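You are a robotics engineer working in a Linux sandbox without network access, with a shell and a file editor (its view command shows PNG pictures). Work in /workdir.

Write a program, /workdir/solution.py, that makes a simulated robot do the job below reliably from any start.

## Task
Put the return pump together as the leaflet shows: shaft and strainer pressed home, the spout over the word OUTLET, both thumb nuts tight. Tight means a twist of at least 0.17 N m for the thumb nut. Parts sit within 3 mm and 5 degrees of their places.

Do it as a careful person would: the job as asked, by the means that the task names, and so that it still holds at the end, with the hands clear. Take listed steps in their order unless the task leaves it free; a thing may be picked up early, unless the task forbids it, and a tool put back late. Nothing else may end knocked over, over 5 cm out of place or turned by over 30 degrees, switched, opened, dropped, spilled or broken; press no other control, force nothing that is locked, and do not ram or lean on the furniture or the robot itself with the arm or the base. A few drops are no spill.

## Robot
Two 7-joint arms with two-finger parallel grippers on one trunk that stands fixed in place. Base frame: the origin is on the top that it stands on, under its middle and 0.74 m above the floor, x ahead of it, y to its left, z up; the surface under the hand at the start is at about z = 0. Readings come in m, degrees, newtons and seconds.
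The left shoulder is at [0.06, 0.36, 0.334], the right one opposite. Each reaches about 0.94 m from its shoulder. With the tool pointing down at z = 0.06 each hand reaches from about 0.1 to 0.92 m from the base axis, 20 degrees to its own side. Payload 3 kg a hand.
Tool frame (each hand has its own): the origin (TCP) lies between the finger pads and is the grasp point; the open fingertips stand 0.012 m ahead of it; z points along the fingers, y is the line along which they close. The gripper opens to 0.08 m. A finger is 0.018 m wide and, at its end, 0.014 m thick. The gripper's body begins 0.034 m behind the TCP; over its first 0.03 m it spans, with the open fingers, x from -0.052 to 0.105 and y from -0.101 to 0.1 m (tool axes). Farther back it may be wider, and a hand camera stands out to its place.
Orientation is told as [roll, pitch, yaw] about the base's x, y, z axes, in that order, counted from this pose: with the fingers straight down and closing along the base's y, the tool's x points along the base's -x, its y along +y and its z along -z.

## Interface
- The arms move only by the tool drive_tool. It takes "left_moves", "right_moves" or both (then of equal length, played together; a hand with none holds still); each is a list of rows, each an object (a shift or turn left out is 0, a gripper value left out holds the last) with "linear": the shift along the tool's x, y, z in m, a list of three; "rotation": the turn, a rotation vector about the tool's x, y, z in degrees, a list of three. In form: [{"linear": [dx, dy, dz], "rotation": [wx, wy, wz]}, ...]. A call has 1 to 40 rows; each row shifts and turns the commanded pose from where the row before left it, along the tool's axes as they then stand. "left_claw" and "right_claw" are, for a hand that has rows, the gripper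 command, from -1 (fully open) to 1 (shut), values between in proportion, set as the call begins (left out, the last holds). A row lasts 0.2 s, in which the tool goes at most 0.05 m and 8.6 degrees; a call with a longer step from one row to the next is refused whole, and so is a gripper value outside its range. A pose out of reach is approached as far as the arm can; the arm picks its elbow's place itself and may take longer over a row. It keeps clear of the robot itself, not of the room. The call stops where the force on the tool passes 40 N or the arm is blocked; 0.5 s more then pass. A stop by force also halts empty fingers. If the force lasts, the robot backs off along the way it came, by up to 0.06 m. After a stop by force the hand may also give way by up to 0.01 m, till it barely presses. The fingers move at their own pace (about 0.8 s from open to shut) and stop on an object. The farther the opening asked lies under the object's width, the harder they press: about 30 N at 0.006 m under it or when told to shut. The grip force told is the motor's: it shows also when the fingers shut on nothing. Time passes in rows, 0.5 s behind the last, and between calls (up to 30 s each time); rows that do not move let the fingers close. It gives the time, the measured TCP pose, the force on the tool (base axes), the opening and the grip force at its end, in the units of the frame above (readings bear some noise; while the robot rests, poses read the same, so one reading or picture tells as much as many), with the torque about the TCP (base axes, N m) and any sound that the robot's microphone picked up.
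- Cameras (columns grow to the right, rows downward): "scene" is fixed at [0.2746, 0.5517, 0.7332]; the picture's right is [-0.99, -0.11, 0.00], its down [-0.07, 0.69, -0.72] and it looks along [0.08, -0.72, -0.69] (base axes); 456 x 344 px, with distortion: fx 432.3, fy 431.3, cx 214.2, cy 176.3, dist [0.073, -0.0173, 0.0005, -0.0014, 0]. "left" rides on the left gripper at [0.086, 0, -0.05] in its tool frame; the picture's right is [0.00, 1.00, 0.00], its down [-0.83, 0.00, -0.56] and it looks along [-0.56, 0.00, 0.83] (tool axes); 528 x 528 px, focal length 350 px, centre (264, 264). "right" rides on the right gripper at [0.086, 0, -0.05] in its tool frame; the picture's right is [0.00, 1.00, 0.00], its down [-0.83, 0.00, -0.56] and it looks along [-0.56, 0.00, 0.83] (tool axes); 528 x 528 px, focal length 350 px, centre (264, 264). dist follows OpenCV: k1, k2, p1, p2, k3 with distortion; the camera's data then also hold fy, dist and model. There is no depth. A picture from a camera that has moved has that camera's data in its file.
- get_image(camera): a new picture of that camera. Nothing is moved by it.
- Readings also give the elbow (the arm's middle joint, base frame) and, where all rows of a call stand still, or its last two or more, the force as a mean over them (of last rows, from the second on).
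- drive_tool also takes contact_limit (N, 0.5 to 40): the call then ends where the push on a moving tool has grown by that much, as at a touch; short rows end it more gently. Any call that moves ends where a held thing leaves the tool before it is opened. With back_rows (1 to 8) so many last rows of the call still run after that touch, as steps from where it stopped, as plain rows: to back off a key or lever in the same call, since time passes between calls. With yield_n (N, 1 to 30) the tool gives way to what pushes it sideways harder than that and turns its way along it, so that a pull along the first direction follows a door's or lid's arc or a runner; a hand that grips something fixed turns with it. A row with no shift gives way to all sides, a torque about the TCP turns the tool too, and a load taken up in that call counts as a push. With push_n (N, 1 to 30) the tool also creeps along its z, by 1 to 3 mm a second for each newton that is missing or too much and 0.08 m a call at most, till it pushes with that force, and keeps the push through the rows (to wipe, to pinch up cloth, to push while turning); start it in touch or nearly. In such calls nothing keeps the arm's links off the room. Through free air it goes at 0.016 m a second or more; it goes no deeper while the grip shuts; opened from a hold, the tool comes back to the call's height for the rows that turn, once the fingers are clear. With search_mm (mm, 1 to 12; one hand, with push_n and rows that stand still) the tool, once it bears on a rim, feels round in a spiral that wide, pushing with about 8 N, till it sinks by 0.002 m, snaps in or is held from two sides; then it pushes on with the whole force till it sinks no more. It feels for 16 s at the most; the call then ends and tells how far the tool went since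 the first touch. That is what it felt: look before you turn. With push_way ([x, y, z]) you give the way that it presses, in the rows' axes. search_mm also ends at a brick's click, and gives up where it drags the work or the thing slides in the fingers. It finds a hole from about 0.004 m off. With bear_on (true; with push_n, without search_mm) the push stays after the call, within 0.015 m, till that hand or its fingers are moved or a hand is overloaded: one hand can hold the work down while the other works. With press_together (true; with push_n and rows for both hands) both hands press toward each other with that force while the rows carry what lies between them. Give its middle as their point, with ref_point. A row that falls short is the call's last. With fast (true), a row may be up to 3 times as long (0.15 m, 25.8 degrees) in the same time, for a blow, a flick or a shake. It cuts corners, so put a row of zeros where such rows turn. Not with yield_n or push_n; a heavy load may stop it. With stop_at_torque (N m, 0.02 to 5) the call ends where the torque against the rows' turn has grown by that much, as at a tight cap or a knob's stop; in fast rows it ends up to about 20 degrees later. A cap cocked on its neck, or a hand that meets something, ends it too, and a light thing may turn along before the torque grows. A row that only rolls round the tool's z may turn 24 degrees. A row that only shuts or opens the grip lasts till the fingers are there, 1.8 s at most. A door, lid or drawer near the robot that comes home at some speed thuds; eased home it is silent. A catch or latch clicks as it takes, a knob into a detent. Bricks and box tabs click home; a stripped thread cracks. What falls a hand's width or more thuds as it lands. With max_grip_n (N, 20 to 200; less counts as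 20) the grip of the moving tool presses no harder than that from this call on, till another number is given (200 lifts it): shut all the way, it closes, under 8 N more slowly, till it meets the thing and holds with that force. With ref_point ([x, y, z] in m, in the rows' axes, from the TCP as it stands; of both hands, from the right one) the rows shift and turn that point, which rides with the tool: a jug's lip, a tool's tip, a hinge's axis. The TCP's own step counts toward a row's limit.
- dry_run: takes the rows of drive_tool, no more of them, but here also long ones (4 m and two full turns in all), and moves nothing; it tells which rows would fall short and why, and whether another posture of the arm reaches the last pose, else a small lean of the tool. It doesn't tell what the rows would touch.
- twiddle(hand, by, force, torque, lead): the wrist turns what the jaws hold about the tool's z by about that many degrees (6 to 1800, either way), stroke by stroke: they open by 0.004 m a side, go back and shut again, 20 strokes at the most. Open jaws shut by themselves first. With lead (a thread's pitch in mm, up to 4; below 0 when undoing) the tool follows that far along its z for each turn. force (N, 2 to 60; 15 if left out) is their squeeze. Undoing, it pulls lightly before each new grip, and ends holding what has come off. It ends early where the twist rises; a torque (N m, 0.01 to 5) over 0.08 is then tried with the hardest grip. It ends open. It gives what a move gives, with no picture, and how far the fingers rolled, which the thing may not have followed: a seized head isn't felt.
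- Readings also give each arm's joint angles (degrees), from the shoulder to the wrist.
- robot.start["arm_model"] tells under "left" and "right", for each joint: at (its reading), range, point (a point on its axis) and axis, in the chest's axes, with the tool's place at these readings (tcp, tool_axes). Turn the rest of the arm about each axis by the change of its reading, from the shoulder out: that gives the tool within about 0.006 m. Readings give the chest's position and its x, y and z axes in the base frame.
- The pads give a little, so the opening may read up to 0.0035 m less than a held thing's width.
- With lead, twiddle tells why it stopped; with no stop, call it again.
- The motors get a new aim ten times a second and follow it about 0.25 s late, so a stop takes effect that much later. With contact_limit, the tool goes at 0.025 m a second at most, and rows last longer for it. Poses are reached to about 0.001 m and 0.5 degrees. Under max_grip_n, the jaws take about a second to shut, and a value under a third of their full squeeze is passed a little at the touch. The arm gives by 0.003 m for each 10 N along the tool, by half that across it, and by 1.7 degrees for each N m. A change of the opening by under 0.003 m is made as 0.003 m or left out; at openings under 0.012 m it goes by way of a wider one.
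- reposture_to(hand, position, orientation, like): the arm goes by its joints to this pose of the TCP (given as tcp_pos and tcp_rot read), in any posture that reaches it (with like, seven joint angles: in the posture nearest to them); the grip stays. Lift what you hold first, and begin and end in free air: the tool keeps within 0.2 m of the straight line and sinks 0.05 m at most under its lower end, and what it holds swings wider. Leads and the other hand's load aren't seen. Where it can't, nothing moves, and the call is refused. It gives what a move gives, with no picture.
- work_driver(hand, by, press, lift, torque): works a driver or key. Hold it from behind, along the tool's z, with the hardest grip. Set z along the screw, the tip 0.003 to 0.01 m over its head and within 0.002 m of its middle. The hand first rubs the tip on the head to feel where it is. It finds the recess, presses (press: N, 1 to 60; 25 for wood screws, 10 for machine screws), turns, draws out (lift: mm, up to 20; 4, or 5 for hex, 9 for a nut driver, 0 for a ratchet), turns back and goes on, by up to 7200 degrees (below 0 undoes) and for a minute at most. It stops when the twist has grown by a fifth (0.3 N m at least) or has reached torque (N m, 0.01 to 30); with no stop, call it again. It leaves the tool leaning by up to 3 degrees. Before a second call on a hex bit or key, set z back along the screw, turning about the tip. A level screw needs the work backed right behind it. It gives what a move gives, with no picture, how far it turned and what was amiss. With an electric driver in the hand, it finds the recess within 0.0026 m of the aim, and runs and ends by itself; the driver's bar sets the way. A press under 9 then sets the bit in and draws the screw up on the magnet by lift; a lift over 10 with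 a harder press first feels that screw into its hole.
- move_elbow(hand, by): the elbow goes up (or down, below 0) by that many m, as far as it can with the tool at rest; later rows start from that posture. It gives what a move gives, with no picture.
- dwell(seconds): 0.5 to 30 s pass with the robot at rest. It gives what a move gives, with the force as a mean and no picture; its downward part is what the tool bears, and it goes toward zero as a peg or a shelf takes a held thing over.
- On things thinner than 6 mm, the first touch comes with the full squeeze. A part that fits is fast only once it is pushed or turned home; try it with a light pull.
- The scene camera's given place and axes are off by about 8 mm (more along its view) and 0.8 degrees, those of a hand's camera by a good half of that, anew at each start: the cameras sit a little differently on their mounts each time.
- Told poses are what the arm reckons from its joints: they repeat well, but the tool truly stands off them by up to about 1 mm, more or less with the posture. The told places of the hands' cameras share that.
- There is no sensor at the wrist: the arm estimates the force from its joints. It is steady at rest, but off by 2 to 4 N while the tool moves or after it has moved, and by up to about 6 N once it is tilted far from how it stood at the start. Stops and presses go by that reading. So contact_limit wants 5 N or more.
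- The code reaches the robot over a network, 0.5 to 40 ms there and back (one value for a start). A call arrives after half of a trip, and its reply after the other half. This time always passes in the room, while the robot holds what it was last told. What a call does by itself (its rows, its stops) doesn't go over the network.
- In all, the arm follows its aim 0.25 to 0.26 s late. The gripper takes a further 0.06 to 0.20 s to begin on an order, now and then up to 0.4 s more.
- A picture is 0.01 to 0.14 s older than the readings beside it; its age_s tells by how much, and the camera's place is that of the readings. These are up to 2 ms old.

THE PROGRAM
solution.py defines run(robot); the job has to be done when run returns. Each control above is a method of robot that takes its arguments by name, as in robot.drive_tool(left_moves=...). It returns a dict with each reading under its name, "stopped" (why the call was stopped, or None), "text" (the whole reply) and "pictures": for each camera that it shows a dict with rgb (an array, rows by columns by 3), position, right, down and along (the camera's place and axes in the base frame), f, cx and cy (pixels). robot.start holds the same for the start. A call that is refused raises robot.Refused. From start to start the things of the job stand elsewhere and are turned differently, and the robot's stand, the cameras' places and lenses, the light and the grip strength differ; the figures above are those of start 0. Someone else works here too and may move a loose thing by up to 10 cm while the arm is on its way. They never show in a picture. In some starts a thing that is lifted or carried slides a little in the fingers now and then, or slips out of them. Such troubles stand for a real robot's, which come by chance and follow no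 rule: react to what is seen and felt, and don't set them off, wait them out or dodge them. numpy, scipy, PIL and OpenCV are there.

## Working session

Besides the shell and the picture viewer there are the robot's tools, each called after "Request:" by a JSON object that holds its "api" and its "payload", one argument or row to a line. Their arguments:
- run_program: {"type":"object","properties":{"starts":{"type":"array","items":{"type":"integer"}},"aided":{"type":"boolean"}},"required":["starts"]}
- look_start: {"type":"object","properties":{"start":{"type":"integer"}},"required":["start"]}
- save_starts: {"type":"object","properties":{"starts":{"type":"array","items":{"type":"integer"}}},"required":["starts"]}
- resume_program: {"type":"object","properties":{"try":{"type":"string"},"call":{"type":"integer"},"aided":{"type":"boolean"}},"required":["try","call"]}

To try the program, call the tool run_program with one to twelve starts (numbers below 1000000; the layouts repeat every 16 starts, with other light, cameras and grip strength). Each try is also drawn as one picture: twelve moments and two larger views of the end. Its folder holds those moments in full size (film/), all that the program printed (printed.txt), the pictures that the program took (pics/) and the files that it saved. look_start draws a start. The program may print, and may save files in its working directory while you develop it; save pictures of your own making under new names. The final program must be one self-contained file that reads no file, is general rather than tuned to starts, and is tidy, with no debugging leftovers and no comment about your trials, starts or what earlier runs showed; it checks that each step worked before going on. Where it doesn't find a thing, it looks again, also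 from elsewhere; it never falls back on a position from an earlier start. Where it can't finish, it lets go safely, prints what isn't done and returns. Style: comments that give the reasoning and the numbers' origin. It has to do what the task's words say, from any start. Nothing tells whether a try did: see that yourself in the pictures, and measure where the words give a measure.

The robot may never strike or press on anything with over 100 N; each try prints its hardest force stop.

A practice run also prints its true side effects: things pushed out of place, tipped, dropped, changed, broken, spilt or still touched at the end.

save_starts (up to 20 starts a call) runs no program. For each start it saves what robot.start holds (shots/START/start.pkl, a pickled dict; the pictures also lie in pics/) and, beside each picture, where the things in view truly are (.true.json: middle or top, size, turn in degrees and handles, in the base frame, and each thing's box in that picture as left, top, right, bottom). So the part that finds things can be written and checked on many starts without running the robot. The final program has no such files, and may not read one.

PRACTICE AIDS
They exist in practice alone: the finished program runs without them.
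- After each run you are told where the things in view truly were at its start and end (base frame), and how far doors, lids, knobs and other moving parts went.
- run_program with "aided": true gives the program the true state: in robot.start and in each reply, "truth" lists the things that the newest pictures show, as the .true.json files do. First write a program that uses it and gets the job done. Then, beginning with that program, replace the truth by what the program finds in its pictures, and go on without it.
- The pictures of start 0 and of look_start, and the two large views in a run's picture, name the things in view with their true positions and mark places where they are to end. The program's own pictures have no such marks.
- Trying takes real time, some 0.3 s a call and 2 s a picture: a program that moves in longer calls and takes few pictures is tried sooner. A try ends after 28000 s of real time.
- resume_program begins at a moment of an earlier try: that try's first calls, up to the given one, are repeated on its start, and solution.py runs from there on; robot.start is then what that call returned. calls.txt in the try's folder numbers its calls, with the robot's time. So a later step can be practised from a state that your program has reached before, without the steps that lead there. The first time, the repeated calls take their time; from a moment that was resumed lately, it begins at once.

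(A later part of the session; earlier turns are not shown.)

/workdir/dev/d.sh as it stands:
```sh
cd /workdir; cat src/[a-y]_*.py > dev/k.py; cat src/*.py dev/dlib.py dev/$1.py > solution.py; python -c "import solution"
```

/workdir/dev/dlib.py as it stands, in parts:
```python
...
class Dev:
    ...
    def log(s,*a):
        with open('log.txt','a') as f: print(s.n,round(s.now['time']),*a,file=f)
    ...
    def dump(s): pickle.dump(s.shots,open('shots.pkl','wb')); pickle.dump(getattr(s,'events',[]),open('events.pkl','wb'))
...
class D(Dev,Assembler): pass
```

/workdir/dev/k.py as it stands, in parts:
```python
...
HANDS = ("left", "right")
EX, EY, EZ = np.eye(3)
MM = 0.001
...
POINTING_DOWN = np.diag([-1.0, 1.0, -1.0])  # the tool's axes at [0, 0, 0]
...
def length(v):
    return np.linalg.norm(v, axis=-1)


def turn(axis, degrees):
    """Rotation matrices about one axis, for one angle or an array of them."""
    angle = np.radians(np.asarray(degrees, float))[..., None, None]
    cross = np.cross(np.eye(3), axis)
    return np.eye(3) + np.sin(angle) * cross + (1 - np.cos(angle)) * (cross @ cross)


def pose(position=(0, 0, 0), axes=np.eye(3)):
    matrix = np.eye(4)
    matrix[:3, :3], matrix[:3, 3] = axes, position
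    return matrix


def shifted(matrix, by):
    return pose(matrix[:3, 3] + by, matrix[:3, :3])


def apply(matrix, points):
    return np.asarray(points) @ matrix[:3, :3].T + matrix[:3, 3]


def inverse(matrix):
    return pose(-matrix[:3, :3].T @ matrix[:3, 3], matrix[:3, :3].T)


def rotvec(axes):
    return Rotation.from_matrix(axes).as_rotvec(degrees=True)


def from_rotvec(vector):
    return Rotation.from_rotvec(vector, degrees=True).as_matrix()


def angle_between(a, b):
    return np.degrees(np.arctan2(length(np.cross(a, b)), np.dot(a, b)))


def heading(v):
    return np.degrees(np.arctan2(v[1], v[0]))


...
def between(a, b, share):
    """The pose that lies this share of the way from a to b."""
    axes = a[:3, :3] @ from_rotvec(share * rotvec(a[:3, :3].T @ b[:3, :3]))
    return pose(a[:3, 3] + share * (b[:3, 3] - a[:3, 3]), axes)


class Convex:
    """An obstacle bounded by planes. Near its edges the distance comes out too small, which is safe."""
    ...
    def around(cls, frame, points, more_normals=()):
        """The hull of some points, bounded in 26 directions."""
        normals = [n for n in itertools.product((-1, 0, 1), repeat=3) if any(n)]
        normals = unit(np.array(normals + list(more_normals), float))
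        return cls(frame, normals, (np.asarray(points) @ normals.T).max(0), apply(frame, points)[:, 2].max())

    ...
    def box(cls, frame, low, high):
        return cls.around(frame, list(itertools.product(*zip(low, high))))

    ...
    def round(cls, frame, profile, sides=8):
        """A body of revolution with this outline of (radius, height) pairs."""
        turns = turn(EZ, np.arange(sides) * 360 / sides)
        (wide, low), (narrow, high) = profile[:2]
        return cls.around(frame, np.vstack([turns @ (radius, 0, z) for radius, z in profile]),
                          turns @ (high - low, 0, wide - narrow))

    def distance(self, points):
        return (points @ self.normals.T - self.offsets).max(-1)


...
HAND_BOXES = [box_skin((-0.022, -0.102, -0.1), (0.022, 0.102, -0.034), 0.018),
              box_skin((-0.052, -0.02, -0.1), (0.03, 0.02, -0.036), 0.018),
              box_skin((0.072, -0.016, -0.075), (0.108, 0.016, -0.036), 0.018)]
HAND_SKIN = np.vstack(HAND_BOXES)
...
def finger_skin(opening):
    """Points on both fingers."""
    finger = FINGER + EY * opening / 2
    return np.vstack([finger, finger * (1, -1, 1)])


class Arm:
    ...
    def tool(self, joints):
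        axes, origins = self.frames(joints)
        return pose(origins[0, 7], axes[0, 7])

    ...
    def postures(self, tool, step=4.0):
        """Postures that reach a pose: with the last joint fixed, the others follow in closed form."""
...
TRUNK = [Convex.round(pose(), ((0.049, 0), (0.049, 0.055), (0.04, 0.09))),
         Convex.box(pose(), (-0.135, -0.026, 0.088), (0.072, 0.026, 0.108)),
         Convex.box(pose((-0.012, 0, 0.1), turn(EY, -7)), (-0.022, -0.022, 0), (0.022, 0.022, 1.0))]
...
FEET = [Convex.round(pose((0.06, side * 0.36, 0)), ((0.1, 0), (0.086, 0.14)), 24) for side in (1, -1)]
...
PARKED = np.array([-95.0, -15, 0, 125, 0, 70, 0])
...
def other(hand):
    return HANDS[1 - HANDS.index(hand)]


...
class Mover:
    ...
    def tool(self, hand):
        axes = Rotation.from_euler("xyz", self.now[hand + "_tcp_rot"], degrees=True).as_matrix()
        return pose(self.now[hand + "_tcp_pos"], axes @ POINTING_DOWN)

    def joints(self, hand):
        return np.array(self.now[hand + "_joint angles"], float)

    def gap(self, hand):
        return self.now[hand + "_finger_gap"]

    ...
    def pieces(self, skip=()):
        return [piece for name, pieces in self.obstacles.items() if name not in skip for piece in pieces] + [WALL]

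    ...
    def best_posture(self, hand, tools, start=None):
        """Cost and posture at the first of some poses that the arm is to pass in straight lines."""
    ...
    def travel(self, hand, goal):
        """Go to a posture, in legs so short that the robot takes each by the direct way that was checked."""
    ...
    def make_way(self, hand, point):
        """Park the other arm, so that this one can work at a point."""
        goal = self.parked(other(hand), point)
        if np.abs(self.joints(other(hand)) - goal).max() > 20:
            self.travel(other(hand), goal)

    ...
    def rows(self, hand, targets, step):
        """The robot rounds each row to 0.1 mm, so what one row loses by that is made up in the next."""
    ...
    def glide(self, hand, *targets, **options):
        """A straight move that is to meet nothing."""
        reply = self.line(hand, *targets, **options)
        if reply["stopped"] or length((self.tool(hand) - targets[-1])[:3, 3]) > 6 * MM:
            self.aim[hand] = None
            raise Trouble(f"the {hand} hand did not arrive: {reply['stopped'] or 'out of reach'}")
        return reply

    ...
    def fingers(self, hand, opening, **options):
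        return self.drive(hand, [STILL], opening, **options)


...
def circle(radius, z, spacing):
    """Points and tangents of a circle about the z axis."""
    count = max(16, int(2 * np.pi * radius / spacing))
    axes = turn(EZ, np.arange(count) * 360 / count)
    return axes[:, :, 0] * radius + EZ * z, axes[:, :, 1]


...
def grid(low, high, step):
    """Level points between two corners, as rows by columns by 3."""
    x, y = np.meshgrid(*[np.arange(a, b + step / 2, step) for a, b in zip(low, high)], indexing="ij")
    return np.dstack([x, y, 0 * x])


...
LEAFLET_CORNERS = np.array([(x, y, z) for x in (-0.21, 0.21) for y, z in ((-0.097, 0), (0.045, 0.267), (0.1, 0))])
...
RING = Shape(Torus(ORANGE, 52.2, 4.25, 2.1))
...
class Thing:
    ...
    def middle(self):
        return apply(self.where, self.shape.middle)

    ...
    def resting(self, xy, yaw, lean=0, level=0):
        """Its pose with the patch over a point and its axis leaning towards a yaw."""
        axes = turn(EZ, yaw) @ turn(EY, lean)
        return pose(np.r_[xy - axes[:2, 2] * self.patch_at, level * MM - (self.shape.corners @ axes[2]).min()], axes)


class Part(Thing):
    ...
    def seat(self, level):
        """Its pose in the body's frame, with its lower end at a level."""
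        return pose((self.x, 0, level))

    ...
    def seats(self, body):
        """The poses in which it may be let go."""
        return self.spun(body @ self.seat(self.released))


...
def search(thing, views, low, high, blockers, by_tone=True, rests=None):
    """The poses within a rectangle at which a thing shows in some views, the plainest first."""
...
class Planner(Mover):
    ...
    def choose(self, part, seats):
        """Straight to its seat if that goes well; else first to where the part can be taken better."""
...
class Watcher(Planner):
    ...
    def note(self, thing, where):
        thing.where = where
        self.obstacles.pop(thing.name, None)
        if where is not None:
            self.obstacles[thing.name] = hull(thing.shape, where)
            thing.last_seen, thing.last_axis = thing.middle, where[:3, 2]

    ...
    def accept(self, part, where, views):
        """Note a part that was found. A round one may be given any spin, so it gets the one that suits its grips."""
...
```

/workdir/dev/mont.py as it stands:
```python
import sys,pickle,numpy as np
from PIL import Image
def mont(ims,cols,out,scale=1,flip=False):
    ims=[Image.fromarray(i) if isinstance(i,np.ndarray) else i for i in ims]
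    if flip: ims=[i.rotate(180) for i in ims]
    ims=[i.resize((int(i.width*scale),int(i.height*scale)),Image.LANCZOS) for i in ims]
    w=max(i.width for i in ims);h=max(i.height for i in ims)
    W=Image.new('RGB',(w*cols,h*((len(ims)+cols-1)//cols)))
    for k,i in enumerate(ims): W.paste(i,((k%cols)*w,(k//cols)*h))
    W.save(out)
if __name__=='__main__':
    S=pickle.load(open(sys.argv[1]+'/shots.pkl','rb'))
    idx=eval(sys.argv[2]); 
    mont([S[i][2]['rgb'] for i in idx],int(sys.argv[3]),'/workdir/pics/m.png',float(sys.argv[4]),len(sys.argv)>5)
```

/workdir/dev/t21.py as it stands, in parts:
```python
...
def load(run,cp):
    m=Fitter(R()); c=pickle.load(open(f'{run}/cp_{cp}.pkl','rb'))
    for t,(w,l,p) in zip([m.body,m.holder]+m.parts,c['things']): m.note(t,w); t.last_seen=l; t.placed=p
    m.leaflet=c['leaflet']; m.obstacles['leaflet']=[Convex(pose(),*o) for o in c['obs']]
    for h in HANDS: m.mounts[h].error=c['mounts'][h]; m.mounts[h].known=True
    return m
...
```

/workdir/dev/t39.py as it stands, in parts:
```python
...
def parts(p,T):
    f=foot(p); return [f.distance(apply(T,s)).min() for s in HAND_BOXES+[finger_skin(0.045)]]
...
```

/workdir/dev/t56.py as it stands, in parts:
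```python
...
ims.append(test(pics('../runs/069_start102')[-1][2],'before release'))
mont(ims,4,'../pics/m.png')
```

```bash
cd /workdir && cat dev/x5.py; ls dev/x*.py; cat dev/x11.py | head -60; grep -h "dry :" runs/0[4-7]*/log.txt | sed 's/.*dry : //' | sed 's/[0-9.]\+/N/g' | cut -c1-110 | sort | uniq -c | sort -rn | head
```

```text
def run(robot):
    m=D(robot)
    for work in (m.assemble,m.stand_back):
        try: work()
        except Exception as e: m.log(traceback.format_exc()); print('FAILED',repr(e))
    m.log('END',m.left_undone(),'cpu',round(time.process_time())); print(m.left_undone() or 'done'); m.dump()
dev/x1.py
dev/x10.py
dev/x11.py
dev/x12.py
dev/x13.py
dev/x2.py
dev/x3.py
dev/x4.py
dev/x5.py
dev/x6.py
dev/x7.py
dev/x8.py
dev/x9.py
dev/xlib.py
def run(robot):
    m=D(robot); rng=np.random.default_rng(int(abs(robot.start['left_tcp_pos'][0])*1e4)); out=[]
    m.obstacles['leaflet']=[Convex.box(pose(),(0.42,-0.6,0),(0.8,0.6,0.28)),Convex.box(pose(),(0.05,-0.7,0),(0.8,0.7,0.1))]
    for h in HANDS: m.glide(h,shifted(m.tool(h),EZ*max(0,0.42-m.tool(h)[2,3])))
    for h in HANDS: m.travel(h,PARKED)
    def rand_tool(low,high,lean):
        return pose(rng.uniform(low,high),turn(EZ,rng.uniform(0,360))@turn(EY,rng.uniform(0,lean))@turn(EZ,rng.uniform(0,360))@POINTING_DOWN)
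    def closest(h,q,qo,kind):
        a=m.arms[h].balls(q); b=m.arms[other(h)].balls(qo)[0]
        d=length(a[:,:,None]-b)-BALL_RADIUS[:,None]-BALL_RADIUS; d[:,BALL_LINK==0]=9
        return d,a,b
    t0=time.time()
    for rnd in range(26):
        h=HANDS[rnd%2]; o=other(h); side=1 if h=='left' else -1
        try:
            m.travel(h,PARKED)
            if rnd%4<2: qo=np.r_[rng.uniform(-150,-60),PARKED[1:]]
            else:
                for _ in range(200):
                    qo=m.best_posture(o,[rand_tool((0.2,-0.25,0.17),(0.32,0.25,0.25),50)])[1]
                    if qo is not None and m.arm_room(o,qo)>0.03: break
            m.travel(o,qo)
        except Trouble as e: m.log('setup',e); continue
        qo=m.joints(o); got=0
        for _ in range(3000):
            if got>=9: break
            T=rand_tool((-0.05,-0.6,0.16),(0.42,0.6,0.6),90)
            Q=m.arms[h].postures(T,12.0); Q=Q[(m.arms[h].slack(Q)>15)&(abs(Q[:,2])<50)]
            if not len(Q): continue
            q=Q[rng.integers(len(Q))]
            if m.arm_room(h,q)<0.04: continue
            d,a,b=closest(h,q,qo,0); i,j=np.unravel_index(d[0].argmin(),d[0].shape)
            if not 0.09<d[0,i,j]<0.13 or BALL_LINK[i]<5: continue
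            try: m.travel(h,q)
            except Trouble as e: m.log('travel',e); continue
            q0=m.joints(h); way=unit(b[j]-a[0,i]); T=m.tool(h)
            if T[2,3]+way[2]*0.14<0.14: continue
            txt=''
            for k in range(3):
                r=m.line(h,shifted(T,way*0.05*(k+1)),step=0.0125)
                if 'out of reach' in r['text'] or r['stopped']: txt=r['stopped'] or [l for l in r['text'].split('\n') if 'out of reach' in l][0]; break
                if m.tool(h)[2,3]<0.15: break
            qb=m.joints(h); m.aim[h]=None; m.line(h,T,step=0.03); rep=[]
            if 'other arm' in txt:
                got+=1; q0=m.joints(h)
                for s in np.arange(1,0,-0.12):
                    g=q0+s*(qb-q0); G=m.arms[h].tool(g)
                    try:
                        r=m.call('reposture_to',hand=h,position=G[:3,3].tolist(),orientation=Rotation.from_matrix(G[:3,:3]@POINTING_DOWN).as_euler('xyz',degrees=True).tolist(),like=g.tolist())
                        rep.append((True,g,m.joints(h))); m.aim[h]=None; m.line(h,T,step=0.03); break
                    except Trouble: rep.append((False,g,None))
            out.append((h,qb,m.joints(o),txt,rep)); pickle.dump(out,open('bound.pkl','wb'))
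    print(len(out),sum('other arm' in o[3] for o in out))
      7 row N (row N: the arm would meet the other arm; short by N m and N degrees; another posture of the arm reaches
      4 row N (row N: the arm would meet the robot's body; short by N m and N degrees; no clear posture reaches the la
      3 row N, N, N, N (row N: the arm would meet the other arm; short by N m and N degrees; no clear posture reaches 
      2 row N, N (row N: the arm would meet the other arm; short by N m and N degrees; no clear posture reaches the la
      1 row N, N, N, N, N (row N: the arm would meet the other arm; short by N m and N degrees; another posture of the
      1 row N, N, N (row N: the arm would meet the robot's body; short by N m and N degrees; no clear posture reaches 
      1 row N (row N: the arm would meet the other arm; short by N m and N degrees; no clear posture reaches the last 
```

```bash
cd /workdir
cat > dev/x14.py <<'EOF'
def run(robot):
    m=D(robot); rng=np.random.default_rng(int(abs(robot.start['left_tcp_pos'][0])*1e4)); out=[]
    m.obstacles['leaflet']=[Convex.box(pose(),(0.42,-0.6,0),(0.8,0.6,0.28)),Convex.box(pose(),(0.05,-0.7,0),(0.8,0.7,0.1))]
    for h in HANDS: m.glide(h,shifted(m.tool(h),EZ*max(0,0.42-m.tool(h)[2,3])))
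    for h in HANDS: m.travel(h,PARKED)
    for h,side in (('left',-1),('right',1)):
        foot=np.array([0.06,0.36*side,0])
        for spin in range(0,360,60):
            H=pose((0.24,0.2*side,0.2),turn(EZ,spin)@POINTING_DOWN)
            try:
                m.make_way(h,foot+(0.1,-0.08*side,0)); q=m.best_posture(h,[H])[1]
                if q is None: continue
                m.travel(h,q)
            except Trouble as e: m.log('setup',e); continue
            for k in range(70):
                if k%10==0: m.fingers(h,rng.choice([0.0,0.04,0.08]))
                az=-side*rng.uniform(10,130); d=turn(EZ,az)@EX
                R=turn(turn(EZ,az+rng.uniform(-110,110))@EY,rng.uniform(0,50))@turn(EZ,spin+rng.uniform(-35,35))@POINTING_DOWN
                z=rng.uniform(0.012,0.045)
                # begin where the model has 30 mm of room
                for r in np.arange(0.3,0.03,-0.002):
                    T=pose(foot+d*r+EZ*z,R); f=FEET[side<0]
                    if min(f.distance(apply(T,HAND_SKIN)).min(),f.distance(apply(T,finger_skin(m.gap(h)))).min())<0.03: break
                if not len(m.arms[h].postures(T,8.0)): continue
                m.aim[h]=None; rows=[]; here=m.tool(h); Ts=[shifted(T,EZ*0.1),T]+[shifted(T,-d*0.002*j) for j in range(1,38)]
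                for U in Ts:
                    mv=inverse(here)@U; l,w=mv[:3,3].round(4),rotvec(mv[:3,:3]).round(1); rows.append({'linear':l.tolist(),'rotation':w.tolist()}); here=here@pose(l,from_rotvec(w))
                try: txt=robot.dry_run(**{h+'_moves':rows})['text']
                except robot.Refused as e: txt='REF '+str(e)
                out.append((h,Ts,m.gap(h),m.joints(h),m.joints(other(h)),txt))
            pickle.dump(out,open('foot.pkl','wb'))
        m.travel(h,PARKED)
    print(len(out),sum("body" in o[-1] for o in out)); print(out[0][-1][:600])
EOF
sh dev/d.sh x14
```

```text
(no output)
```

Request:
{"api": "run_program", "payload": {
  "starts": [4],
  "aided": true
}}

```text
start 4: the program ran to its end; ended at 212 s after 960 calls; force stops 0; side effects: none; picture: runs/071_start4/film.png
truly, at the start (base frame, m): impeller middle [0.221, 0.069, 0.033], turned -158.0 degrees; orange seal ring middle [0.128, 0.135, 0.021], turned -83.0 degrees; blue pump cover middle [0.144, -0.094, 0.021], turned 12.0 degrees; ceramic shaft middle [0.118, 0.227, 0.051], turned -83.0 degrees; thumb nut middle [0.203, -0.211, 0.013], turned 101.0 degrees; thumb nut middle [0.216, -0.279, 0.013], turned 35.0 degrees; intake strainer middle [0.35, -0.424, 0.018], turned 14.0 degrees; leaflet middle [0.65, -0.04, 0.133], turned -82.0 degrees
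truly, at the end (base frame, m): impeller middle [0.221, 0.069, 0.033], turned -158.0 degrees; orange seal ring middle [0.128, 0.135, 0.021], turned -83.0 degrees; blue pump cover middle [0.144, -0.094, 0.021], turned 12.0 degrees; ceramic shaft middle [0.118, 0.227, 0.051], turned -83.0 degrees; thumb nut middle [0.203, -0.211, 0.013], turned 101.0 degrees; thumb nut middle [0.216, -0.279, 0.013], turned 35.0 degrees; intake strainer middle [0.35, -0.424, 0.018], turned 14.0 degrees
822 673
left hand would fall short: row 2, 3, 4, 5, 6, 7, 8, 9, 10, 11, 12, 13, 14, 15, 16, 17, 18, 19, 20, 21, 22, 23, 24, 25, 26, 27, 28, 29, 30, 31, 32, 33, 34, 35, 36, 37, 38, 39 (row 2: the arm would meet the robot's body; short by 0.049 m and 0.0 degrees; no clear posture reaches the last pose from here)
```

```bash
cd /workdir/dev && cat > t61.py <<'EOF'
from util import *
import re,collections
O=pickle.load(open('../runs/071_start4/foot.pkl','rb'))
c=collections.Counter(); D=[]
for h,Ts,gap,q,qo,txt in O:
    m=re.search(r'\(row (\d+): ([^;]*);',txt)
    if not m: c['none '+txt[:30]]+=1; continue
    k=int(m.group(1)); c[(m.group(2),min(k,3))]+=1
    if 'body' in m.group(2) and k>=3: D.append((h,Ts[k-2],Ts[k-1],gap,q,txt))
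print(c)
res=[]
for h,A,B,gap,q,txt in D:
    f=FEET[h=='left']; T=between(A,B,0.5)
    dh=f.distance(apply(T,HAND_SKIN)); df=f.distance(apply(T,finger_skin(gap)))+0.01
    res.append((dh.min(),df.min(),*HAND_SKIN[dh.argmin()],gap,angle_between(T[:3,2],-EZ)))
res=np.array(res); mn=res[:,:2].min(1)
print(np.percentile(mn*1000,[0,5,25,50,75,95,100]).round(1))
for key in sorted({tuple(np.round(abs(r[2:5])*(np.sign(r[2]),1,-1),2)) for r in res}):
    s=np.array([tuple(np.round(abs(r[2:5])*(np.sign(r[2]),1,-1),2))==key for r in res])
    print(key,s.sum(),np.percentile(mn[s]*1000,[0,25,50,75,100]).round(1))
pickle.dump(D,open('footD.pkl','wb'))
print(D[0][-1][-250:])
EOF
python t61.py
```

```text
Counter({("the arm would meet the robot's body", 3): 580, ('the arm would meet the other arm', 1): 128, ("the arm would meet the robot's body", 1): 71, ("the arm would meet the robot's body", 2): 22, ('the arm would meet the other arm', 3): 10, ('joint 2, 7 at its end (1 is at the shoulder)', 1): 8, ('joint 2, 7 at its end (1 is at the shoulder)', 2): 2, ('joint 7 at its end (1 is at the shoulder)', 1): 1})
[-9.4 -4.9  1.1  3.7  5.9 10.5 26.2]
(np.float64(-0.05), np.float64(0.01), np.float64(-0.04)) 21 [ 2.7  5.1  6.4  6.9 26.2]
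(np.float64(-0.05), np.float64(0.02), np.float64(-0.05)) 2 [8.5 8.8 9.1 9.4 9.8]
(np.float64(-0.05), np.float64(0.02), np.float64(-0.04)) 88 [-0.8  4.   5.5  7.  15.2]
(np.float64(-0.02), np.float64(0.08), np.float64(-0.03)) 3 [ 4.3  4.8  5.4 10.5 15.6]
(np.float64(-0.02), np.float64(0.1), np.float64(-0.1)) 1 [4.8 4.8 4.8 4.8 4.8]
(np.float64(-0.02), np.float64(0.1), np.float64(-0.08)) 2 [5.8 6.1 6.3 6.5 6.8]
(np.float64(-0.02), np.float64(0.1), np.float64(-0.03)) 152 [-7.4  1.   2.8  4.8 17. ]
(np.float64(-0.01), np.float64(0.1), np.float64(-0.03)) 11 [2.4 4.4 6.2 6.5 9. ]
(np.float64(0.01), np.float64(0.1), np.float64(-0.03)) 12 [2.8 4.6 5.6 6.3 7.8]
(np.float64(0.02), np.float64(0.1), np.float64(-0.1)) 1 [11.9 11.9 11.9 11.9 11.9]
(np.float64(0.02), np.float64(0.1), np.float64(-0.08)) 1 [9.2 9.2 9.2 9.2 9.2]
(np.float64(0.02), np.float64(0.1), np.float64(-0.07)) 1 [3.6 3.6 3.6 3.6 3.6]
(np.float64(0.02), np.float64(0.1), np.float64(-0.03)) 142 [-6.2  1.3  3.   4.9 18.9]
(np.float64(0.1), np.float64(0.02), np.float64(-0.04)) 1 [4.6 4.6 4.6 4.6 4.6]
(np.float64(0.11), np.float64(0.0), np.float64(-0.04)) 5 [-7.  -3.8 -2.9 -0.3  2.2]
(np.float64(0.11), np.float64(0.02), np.float64(-0.08)) 5 [ 8.4  9.1 10.2 11.3 11.6]
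(np.float64(0.11), np.float64(0.02), np.float64(-0.06)) 2 [5.4 6.  6.7 7.4 8.1]
(np.float64(0.11), np.float64(0.02), np.float64(-0.05)) 3 [ 7.8  8.3  8.9 10.3 11.8]
(np.float64(0.11), np.float64(0.02), np.float64(-0.04)) 127 [-9.4 -4.   1.2  5.1 11.6]
d fall short: row 14, 15, 16, 17, 18, 19, 20, 21, 22, 23, 24, 25, 26, 27, 28, 29, 30, 31, 32, 33, 34, 35, 36, 37, 38, 39 (row 14: the arm would meet the robot's body; short by 0.003 m and 0.0 degrees; no clear posture reaches the last pose from here)
```

```bash
cd /workdir/dev && cat > t62.py <<'EOF'
from util import *
import matplotlib; matplotlib.use('Agg'); import matplotlib.pyplot as plt
D=pickle.load(open('footD.pkl','rb'))
fig,ax=plt.subplots(2,3,figsize=(16,10))
for h,A,B,gap,q,txt in D:
    side=-1 if h=='left' else 1; f=FEET[h=='left']; T=between(A,B,0.5)
    P=apply(T,HAND_SKIN); dh=f.distance(P); k=dh.argmin(); s=HAND_SKIN[k]; p=P[k]-(0.06,0.36*side,0)
    j=0 if s[0]<-0.04 else 2 if s[0]>0.06 else 1
    ax[0,j].scatter(length(p[:2])*1000,p[2]*1000,c=[-side*heading(p)],vmin=0,vmax=140,s=10,cmap='jet')
    ax[1,j].scatter(-side*heading(p),dh.min()*1000,c=[p[2]],vmin=0,vmax=0.14,s=10,cmap='jet')
for a in ax.ravel(): a.grid()
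plt.tight_layout(); plt.savefig('../pics/m.png',dpi=70)
EOF
python t62.py
```

```text
Traceback (most recent call last):
  File "/workdir/dev/t62.py", line 2, in <module>
    import matplotlib; matplotlib.use('Agg'); import matplotlib.pyplot as plt
    ^^^^^^^^^^^^^^^^^
ModuleNotFoundError: No module named 'matplotlib'
```

View /workdir/pics/m.png

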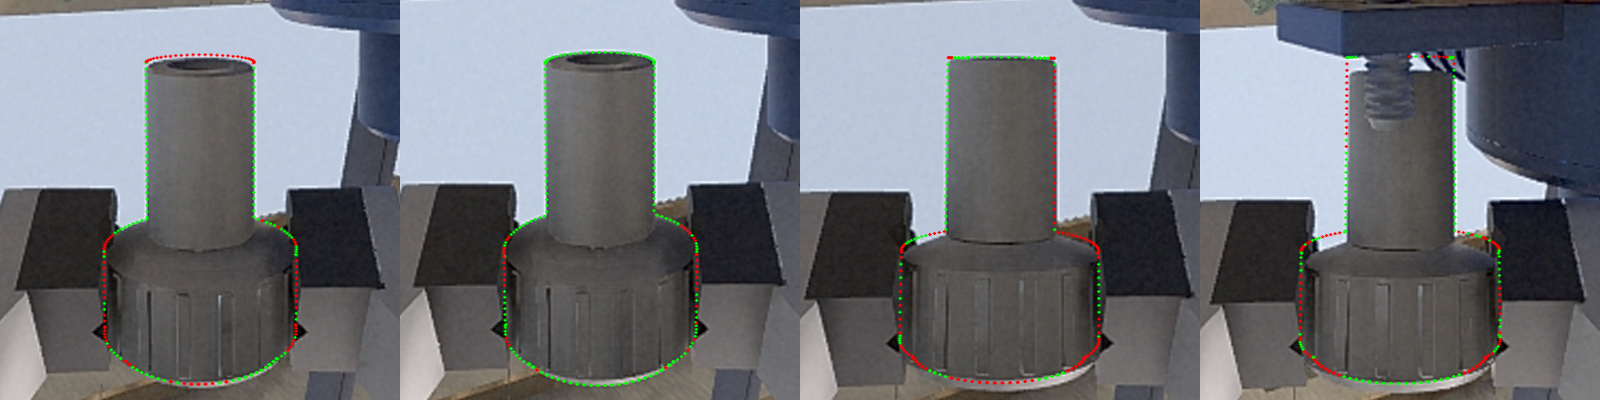

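```bash
cd /workdir/dev && cat > t62.py <<'EOF'
from util import *
from scipy.optimize import least_squares
D=pickle.load(open('footD.pkl','rb'))
Ts=[];G=[]
for h,A,B,gap,q,txt in D:
    side=-1 if h=='left' else 1; T=between(A,B,0.5); Ts.append(apply(T,HAND_SKIN)*(1,side,1)-(0.06,0.36,0)); G.append(T)
P=np.array(Ts); box=np.concatenate([np.full(len(b),k) for k,b in enumerate(HAND_BOXES)])
def model(p):
    r0,slope,cx,cy,l,c=p
    d=np.hypot(P[...,0]-cx,P[...,1]-cy)-(r0-slope*P[...,2])-np.array([0,l,c])[box]
    return d
r=least_squares(lambda p:model(p).min(1),[0.1,0.1,0,0,0,0],loss='soft_l1',f_scale=0.002)
print(r.x.round(4),np.percentile(r.fun*1000,[0,1,5,25,50,75,95,99,100]).round(1))
d=model(r.x); k=d.argmin(1); pt=P[np.arange(len(P)),k]; az=np.degrees(np.arctan2(-pt[:,1],pt[:,0]))
print('by z');
for lo in np.arange(-0.02,0.16,0.02):
    s=(pt[:,2]>=lo)&(pt[:,2]<lo+0.02)
    if s.any(): print(round(lo,2),s.sum(),np.percentile(r.fun[s]*1000,[0,25,50,75,100]).round(1))
print('by az')
for lo in range(-45,180,15):
    s=(az>=lo)&(az<lo+15)
    if s.any(): print(lo,s.sum(),np.percentile(r.fun[s]*1000,[0,25,50,75,100]).round(1))
EOF
python t62.py
```

```text
[ 0.0924  0.0525  0.0051 -0.0062  0.003  -0.0021] [-9.6 -8.6 -6.7 -2.  -0.1  2.1  8.  15.1 23.5]
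by z
0.0 7 [-5.8 -4.7 -2.7 -0.8 12.8]
0.02 3 [-7.9 -7.8 -7.6 -2.5  2.6]
0.04 89 [-8.1 -2.  -0.3  1.7  8. ]
0.06 178 [-8.6 -1.4  0.3  2.2 14.9]
0.08 153 [-9.4 -2.1  0.1  3.  23.5]
0.1 103 [-9.6 -1.8 -0.2  2.  20.2]
0.12 41 [-8.8 -4.8 -0.7  1.6 20.5]
0.14 5 [-7.3 -5.5 -0.3  0.3  5.7]
by az
-30 2 [-2.3 -2.1 -1.8 -1.6 -1.4]
-15 12 [-4.6 -2.2  0.2  1.7  5.1]
0 33 [-7.6 -1.1 -0.3  1.4 15.6]
15 69 [-5.5 -1.2 -0.1  2.1 10.8]
30 93 [-8.6 -1.3  0.2  1.7 15. ]
45 101 [-9.4 -2.1 -0.4  1.4  8.1]
60 103 [-8.7 -1.8  0.1  2.2 20.5]
75 92 [-9.  -2.3  0.2  3.  12.8]
90 54 [-9.6 -3.7 -0.6  1.5 11.7]
105 16 [-5.2 -3.  -0.6  6.4 23.5]
120 5 [10.9 14.9 14.9 15.  17.7]
```

```bash
cd /workdir/dev && cat > t63.py <<'EOF'
import glob,re,numpy as np
for f in sorted(glob.glob('../runs/0[3-7]*_start*/log.txt')):
    L=open(f).read().split('\n'); taken=set()
    for i,l in enumerate(L):
        m=re.search(r'PLAN (.*?) \[',l)
        if m: cur=m.group(1)
        if 'TAKE gap' in l: taken.add(cur)
        m=re.search(r'refit (.*?) (0\.\d+) est \[(.*?)\] tilt.*true-est \[(.*?)\] tilt (\d+)',l)
        if m and m.group(1) not in taken and 'CHECKPOINT look' in '\n'.join(L[:i]):
            e,d=np.array(m.group(3).split(),float),np.array(m.group(4).split(),float)
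            if np.hypot(*d[:2])>15: print(f.split('/')[2],m.group(1),e[:2].round(),'by',d[:2].round(),round(np.hypot(*d[:2])),'dir',round(np.degrees(np.arctan2(d[1],d[0]))),'tilt',m.group(5)); taken.add(m.group(1))
EOF
python t63.py; ls -d ../runs/0[3-7]*_start*/log.txt | wc -l
```

```text
037_start3 seal ring [154. 472.] by [22.  9.] 24 dir 22 tilt 10
038_start5 cover [438. -23.] by [24. 96.] 99 dir 76 tilt 0
045_start10 impeller [128. 190.] by [-35.  16.] 39 dir 156 tilt 1
048_start1 impeller [457. 156.] by [31. 51.] 59 dir 59 tilt 62
049_start9 seal ring [165.  76.] by [  85. -110.] 140 dir -52 tilt 6
053_start24 impeller [ 70. 197.] by [-31.  12.] 33 dir 158 tilt 7
055_start28 impeller [119. 225.] by [35. 20.] 40 dir 30 tilt 0
059_start38 cover [215. -62.] by [ 7. 56.] 56 dir 83 tilt 0
059_start41 first thumb nut [ 238. -372.] by [ 58. -39.] 70 dir -34 tilt 85
059_start45 impeller [257. 358.] by [ 42. -50.] 65 dir -50 tilt 35
059_start51 impeller [293. 352.] by [ 8. 37.] 37 dir 78 tilt 2
059_start52 second thumb nut [ 203. -212.] by [ 21. -34.] 40 dir -59 tilt 80
068_start109 impeller [256. 358.] by [-68. -51.] 85 dir -143 tilt 83
070_start116 first thumb nut [ 215. -281.] by [-49.  -4.] 49 dir -175 tilt 90
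105
```

```bash
cd /workdir/dev && cat ed.py && cat > t64.py <<'EOF'
# Monte Carlo: moved (3-10 cm) or dropped parts; keeps the cases without a plan
from t21 import *
RUNS={}
for r in sorted(glob.glob('../runs/0[34567]*_start*')):
    if glob.glob(r+'/cp_look.pkl'): RUNS[int(r.split('start')[1])%16]=r
def world(s,k):
    m=load(RUNS[s],'look'); m.now.update({'left_joint angles':PARKED,'right_joint angles':PARKED})
    corners=LEAFLET_CORNERS+np.sign(LEAFLET_CORNERS)*0.004
    m.obstacles["leaflet"]=[Convex.around(m.leaflet,corners,[(0,-0.267,0.142),(0,0.267,0.055)])]
    for p in m.parts[:k]: m.note(p,m.body.where@p.seat(p.seated)); p.placed=True
    return m
def free(m,p,w,margin):
    c=apply(w,p.skin) if p.shape is not RING else apply(w,p.shape.corners)
    room=min(q.distance(c+EZ*MM).min() for q in m.pieces([p.name])+TRUNK)
    foot=min(length(c[:,:2]-a.shoulder[:2]+[dx,0]).min()-r for a in m.arms.values() for dx,r in ((0,0.065),(0.07,0.085)))
    return room>margin and foot>margin
def sample(m,p,rng,kind):
    for _ in range(200):
        if kind=='move':
            w=shifted(p.where,turn(EZ,rng.uniform(0,360))@EX*rng.uniform(0.03,0.1))
            if free(m,p,w,0.01): return w
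        else:
            lean=[l for l,_ in p.rests if l%180] or [0]
            lean=lean[rng.integers(len(lean))] if rng.random()<0.8 else 0
            at=p.middle[:2]+rng.normal(0,0.04,2) if kind=='drop' else p.middle[:2]+(m.body.middle-p.middle)[:2]*rng.uniform(0.3,1.2)+rng.normal(0,0.07,2)
            w=p.resting(at,rng.uniform(0,360),lean)
            if free(m,p,w,0): return w
if __name__=='__main__':
    half=int(sys.argv[1]); rng=np.random.default_rng(half); bad=[]; n=0
    for rep in range(int(sys.argv[2])):
      for s in sorted(RUNS)[half::2]:
        for k,kind in [(k,'move') for k in (1,3,4,5,6)]+[(k,d) for k in range(7) for d in ('drop','far')]:
            m=world(s,k); p=m.parts[k]
            if p.where is None: continue
            w=sample(m,p,rng,kind)
            if w is None: continue
            m.accept(p,w,[]); t=time.time(); pl=m.choose(p,p.seats(m.body.where)); n+=1
            if not pl or pl.cost>9:
                print(s,p.name,kind,(p.middle[:2]*1000).round(),f'y{heading(w[:3,2]):.0f} t{angle_between(w[:3,2],EZ):.0f}','foot',round(1000*min(length(p.middle[:2]-a.shoulder[:2]) for a in m.arms.values())),pl and round(pl.cost,1),f'{time.time()-t:.0f}s',n,flush=True)
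                bad.append((s,k,kind,p.where,pl and pl.cost)); pickle.dump(bad,open(f'mc{half}.pkl','wb'))
    print('total',n)
EOF
export OMP_NUM_THREADS=1 OPENBLAS_NUM_THREADS=1; (python t64.py 0 2 > mc0.txt 2>&1 &); (python t64.py 1 2 > mc1.txt 2>&1 &) ; sleep 560; cat mc0.txt mc1.txt
```

```text
def sub(f,a,b):
    f='/workdir/src/'+f; s=open(f).read(); assert s.count(a)==1,(f,a,s.count(a)); open(f,'w').write(s.replace(a,b))
def cut(f,a,z,b):
    "replace from a up to (not including) z"
    f='/workdir/src/'+f; s=open(f).read(); assert s.count(a)==1,(f,a,s.count(a)); i=s.index(a); j=s.index(z,i+1) if z else len(s); open(f,'w').write(s[:i]+b+s[j:])
4 shaft drop [ 58. 282.] y0 t0 foot 78 None 8s 44
6 shaft far [ 81. 441.] y167 t90 foot 84 None 7s 64
6 seal ring drop [ 41. 480.] y0 t0 foot 121 None 18s 67
6 seal ring far [177. 382.] y0 t0 foot 119 14.1 21s 68
8 shaft drop [131. 315.] y0 t0 foot 84 None 7s 82
10 shaft drop [209. 297.] y15 t90 foot 162 11.7 5s 101
10 first thumb nut drop [ 172. -361.] y-15 t90 foot 112 None 16s 109
10 second thumb nut far [ 155. -301.] y-9 t77 foot 112 None 16s 112
12 strainer move [ 87. -33.] y-15 t89 foot 328 None 9s 119
1 shaft far [187. -35.] y94 t90 foot 349 9.1 12s 7
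3 strainer move [ 168. -311.] y74 t90 foot 118 None 9s 24
5 shaft drop [140. 390.] y-60 t90 foot 85 None 8s 44
5 first thumb nut drop [206.  35.] y81 t90 foot 357 None 13s 52
7 seal ring drop [441. 239.] y0 t0 foot 400 None 27s 67
9 impeller drop [  27. -227.] y123 t82 foot 137 10.2 23s 84
9 first thumb nut far [ 163. -281.] y0 t0 foot 130 None 6s 91
11 shaft drop [185. 410.] y139 t90 foot 135 9.9 17s 101
```

```bash
cd /workdir/dev; sleep 570; tail -n +10 mc0.txt; tail -n +9 mc1.txt
```

```text
12 strainer drop [103. -77.] y-131 t90 foot 286 None 9s 132
14 shaft far [191. -12.] y-81 t90 foot 371 9.4 12s 140
14 seal ring far [395. -48.] y0 t0 foot 458 None 16s 144
14 first thumb nut drop [ 144. -293.] y160 t90 foot 108 None 17s 147
0 shaft drop [ 96. 215.] y-143 t90 foot 149 12.2 8s 158
0 seal ring drop [83. 14.] y0 t0 foot 347 None 35s 162
4 first thumb nut move [ 148. -264.] y-144 t89 foot 130 11.3 16s 193
4 shaft drop [ 72. 258.] y29 t90 foot 102 None 8s 196
4 first thumb nut drop [ 177. -338.] y28 t77 foot 119 None 15s 204
6 seal ring drop [ 49. 464.] y0 t0 foot 105 None 17s 219
6 seal ring far [154. 373.] y0 t0 foot 95 None 19s 220
8 shaft far [206. -22.] y72 t90 foot 368 12.7 6s 235
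13 impeller drop [216. 337.] y-156 t82 foot 157 10.7 19s 122
15 shaft far [151. 307.] y-122 t90 foot 105 None 13s 140
15 impeller drop [ 80. 258.] y-26 t82 foot 103 None 18s 141
3 shaft far [384. 157.] y119 t90 foot 382 None 9s 178
3 first thumb nut far [379. 225.] y10 t77 foot 346 None 10s 186
3 strainer far [374. 391.] y90 t90 foot 315 None 8s 190
5 first thumb nut far [513.  16.] y110 t77 foot 569 None 15s 205
7 shaft far [397. 232.] y177 t90 foot 360 13.2 8s 216
9 first thumb nut move [ 159. -383.] y176 t90 foot 101 None 16s 231
9 shaft drop [108. 205.] y-152 t90 foot 162 9.6 7s 234
9 seal ring far [ 208. -334.] y0 t0 foot 150 None 23s 239
```

```bash
cd /workdir/dev; sleep 200; tail -n 3 mc0.txt; tail -n 3 mc1.txt; cat > t65.py <<'EOF'
from t64 import *
B=pickle.load(open('mc0.pkl','rb'))+pickle.load(open('mc1.pkl','rb')); ims=[]
for i,(s,k,kind,w,c) in enumerate(B):
    m=world(s,k); p=m.parts[k]; m.note(p,w)
    if c is not None or min(length(p.middle[:2]-a.shoulder[:2]) for a in m.arms.values())<0.135: continue
    im=np.full((400,400,3),255,np.uint8); o=p.middle
    px=lambda P:((np.c_[-(P[:,1]-o[1]),-(P[:,0]-o[0])])*1000+200).astype(np.int32)
    G=grid(o[:2]-0.2,o[:2]+0.2,0.002).reshape(-1,3)
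    for z,col in ((0.1,(230,230,255)),(0.05,(200,200,230)),(0.005,(150,150,150))):
        d=np.min([q.distance(G+EZ*z) for q in m.pieces([p.name])+TRUNK+FEET],0)
        for a in px(G[d<0]): cv2.circle(im,tuple(map(int,a)),1,col,-1)
    for so in p.shape.solids: cv2.polylines(im,[cv2.convexHull(px(apply(w@so.frame,so.corners)))],True,(255,0,0),1)
    cv2.putText(im,f'{i} L{s} {p.name}',(5,15),0,0.5,(0,0,0)); ims.append(im)
mont(ims,4,'../pics/m.png')
EOF
python t65.py
```

```text
8 strainer far [ 327. -135.] y21 t90 foot 349 None 9s 247
10 second thumb nut drop [ 183. -359.] y-66 t90 foot 123 None 16s 263
12 first thumb nut move [92. 36.] y-16 t90 foot 326 None 16s 269
9 seal ring far [ 208. -334.] y0 t0 foot 150 None 23s 239
9 first thumb nut far [ 159. -370.] y-76 t77 foot 99 None 17s 243
15 impeller move [ 31. 245.] y-144 t0 foot 119 None 11s 286
```

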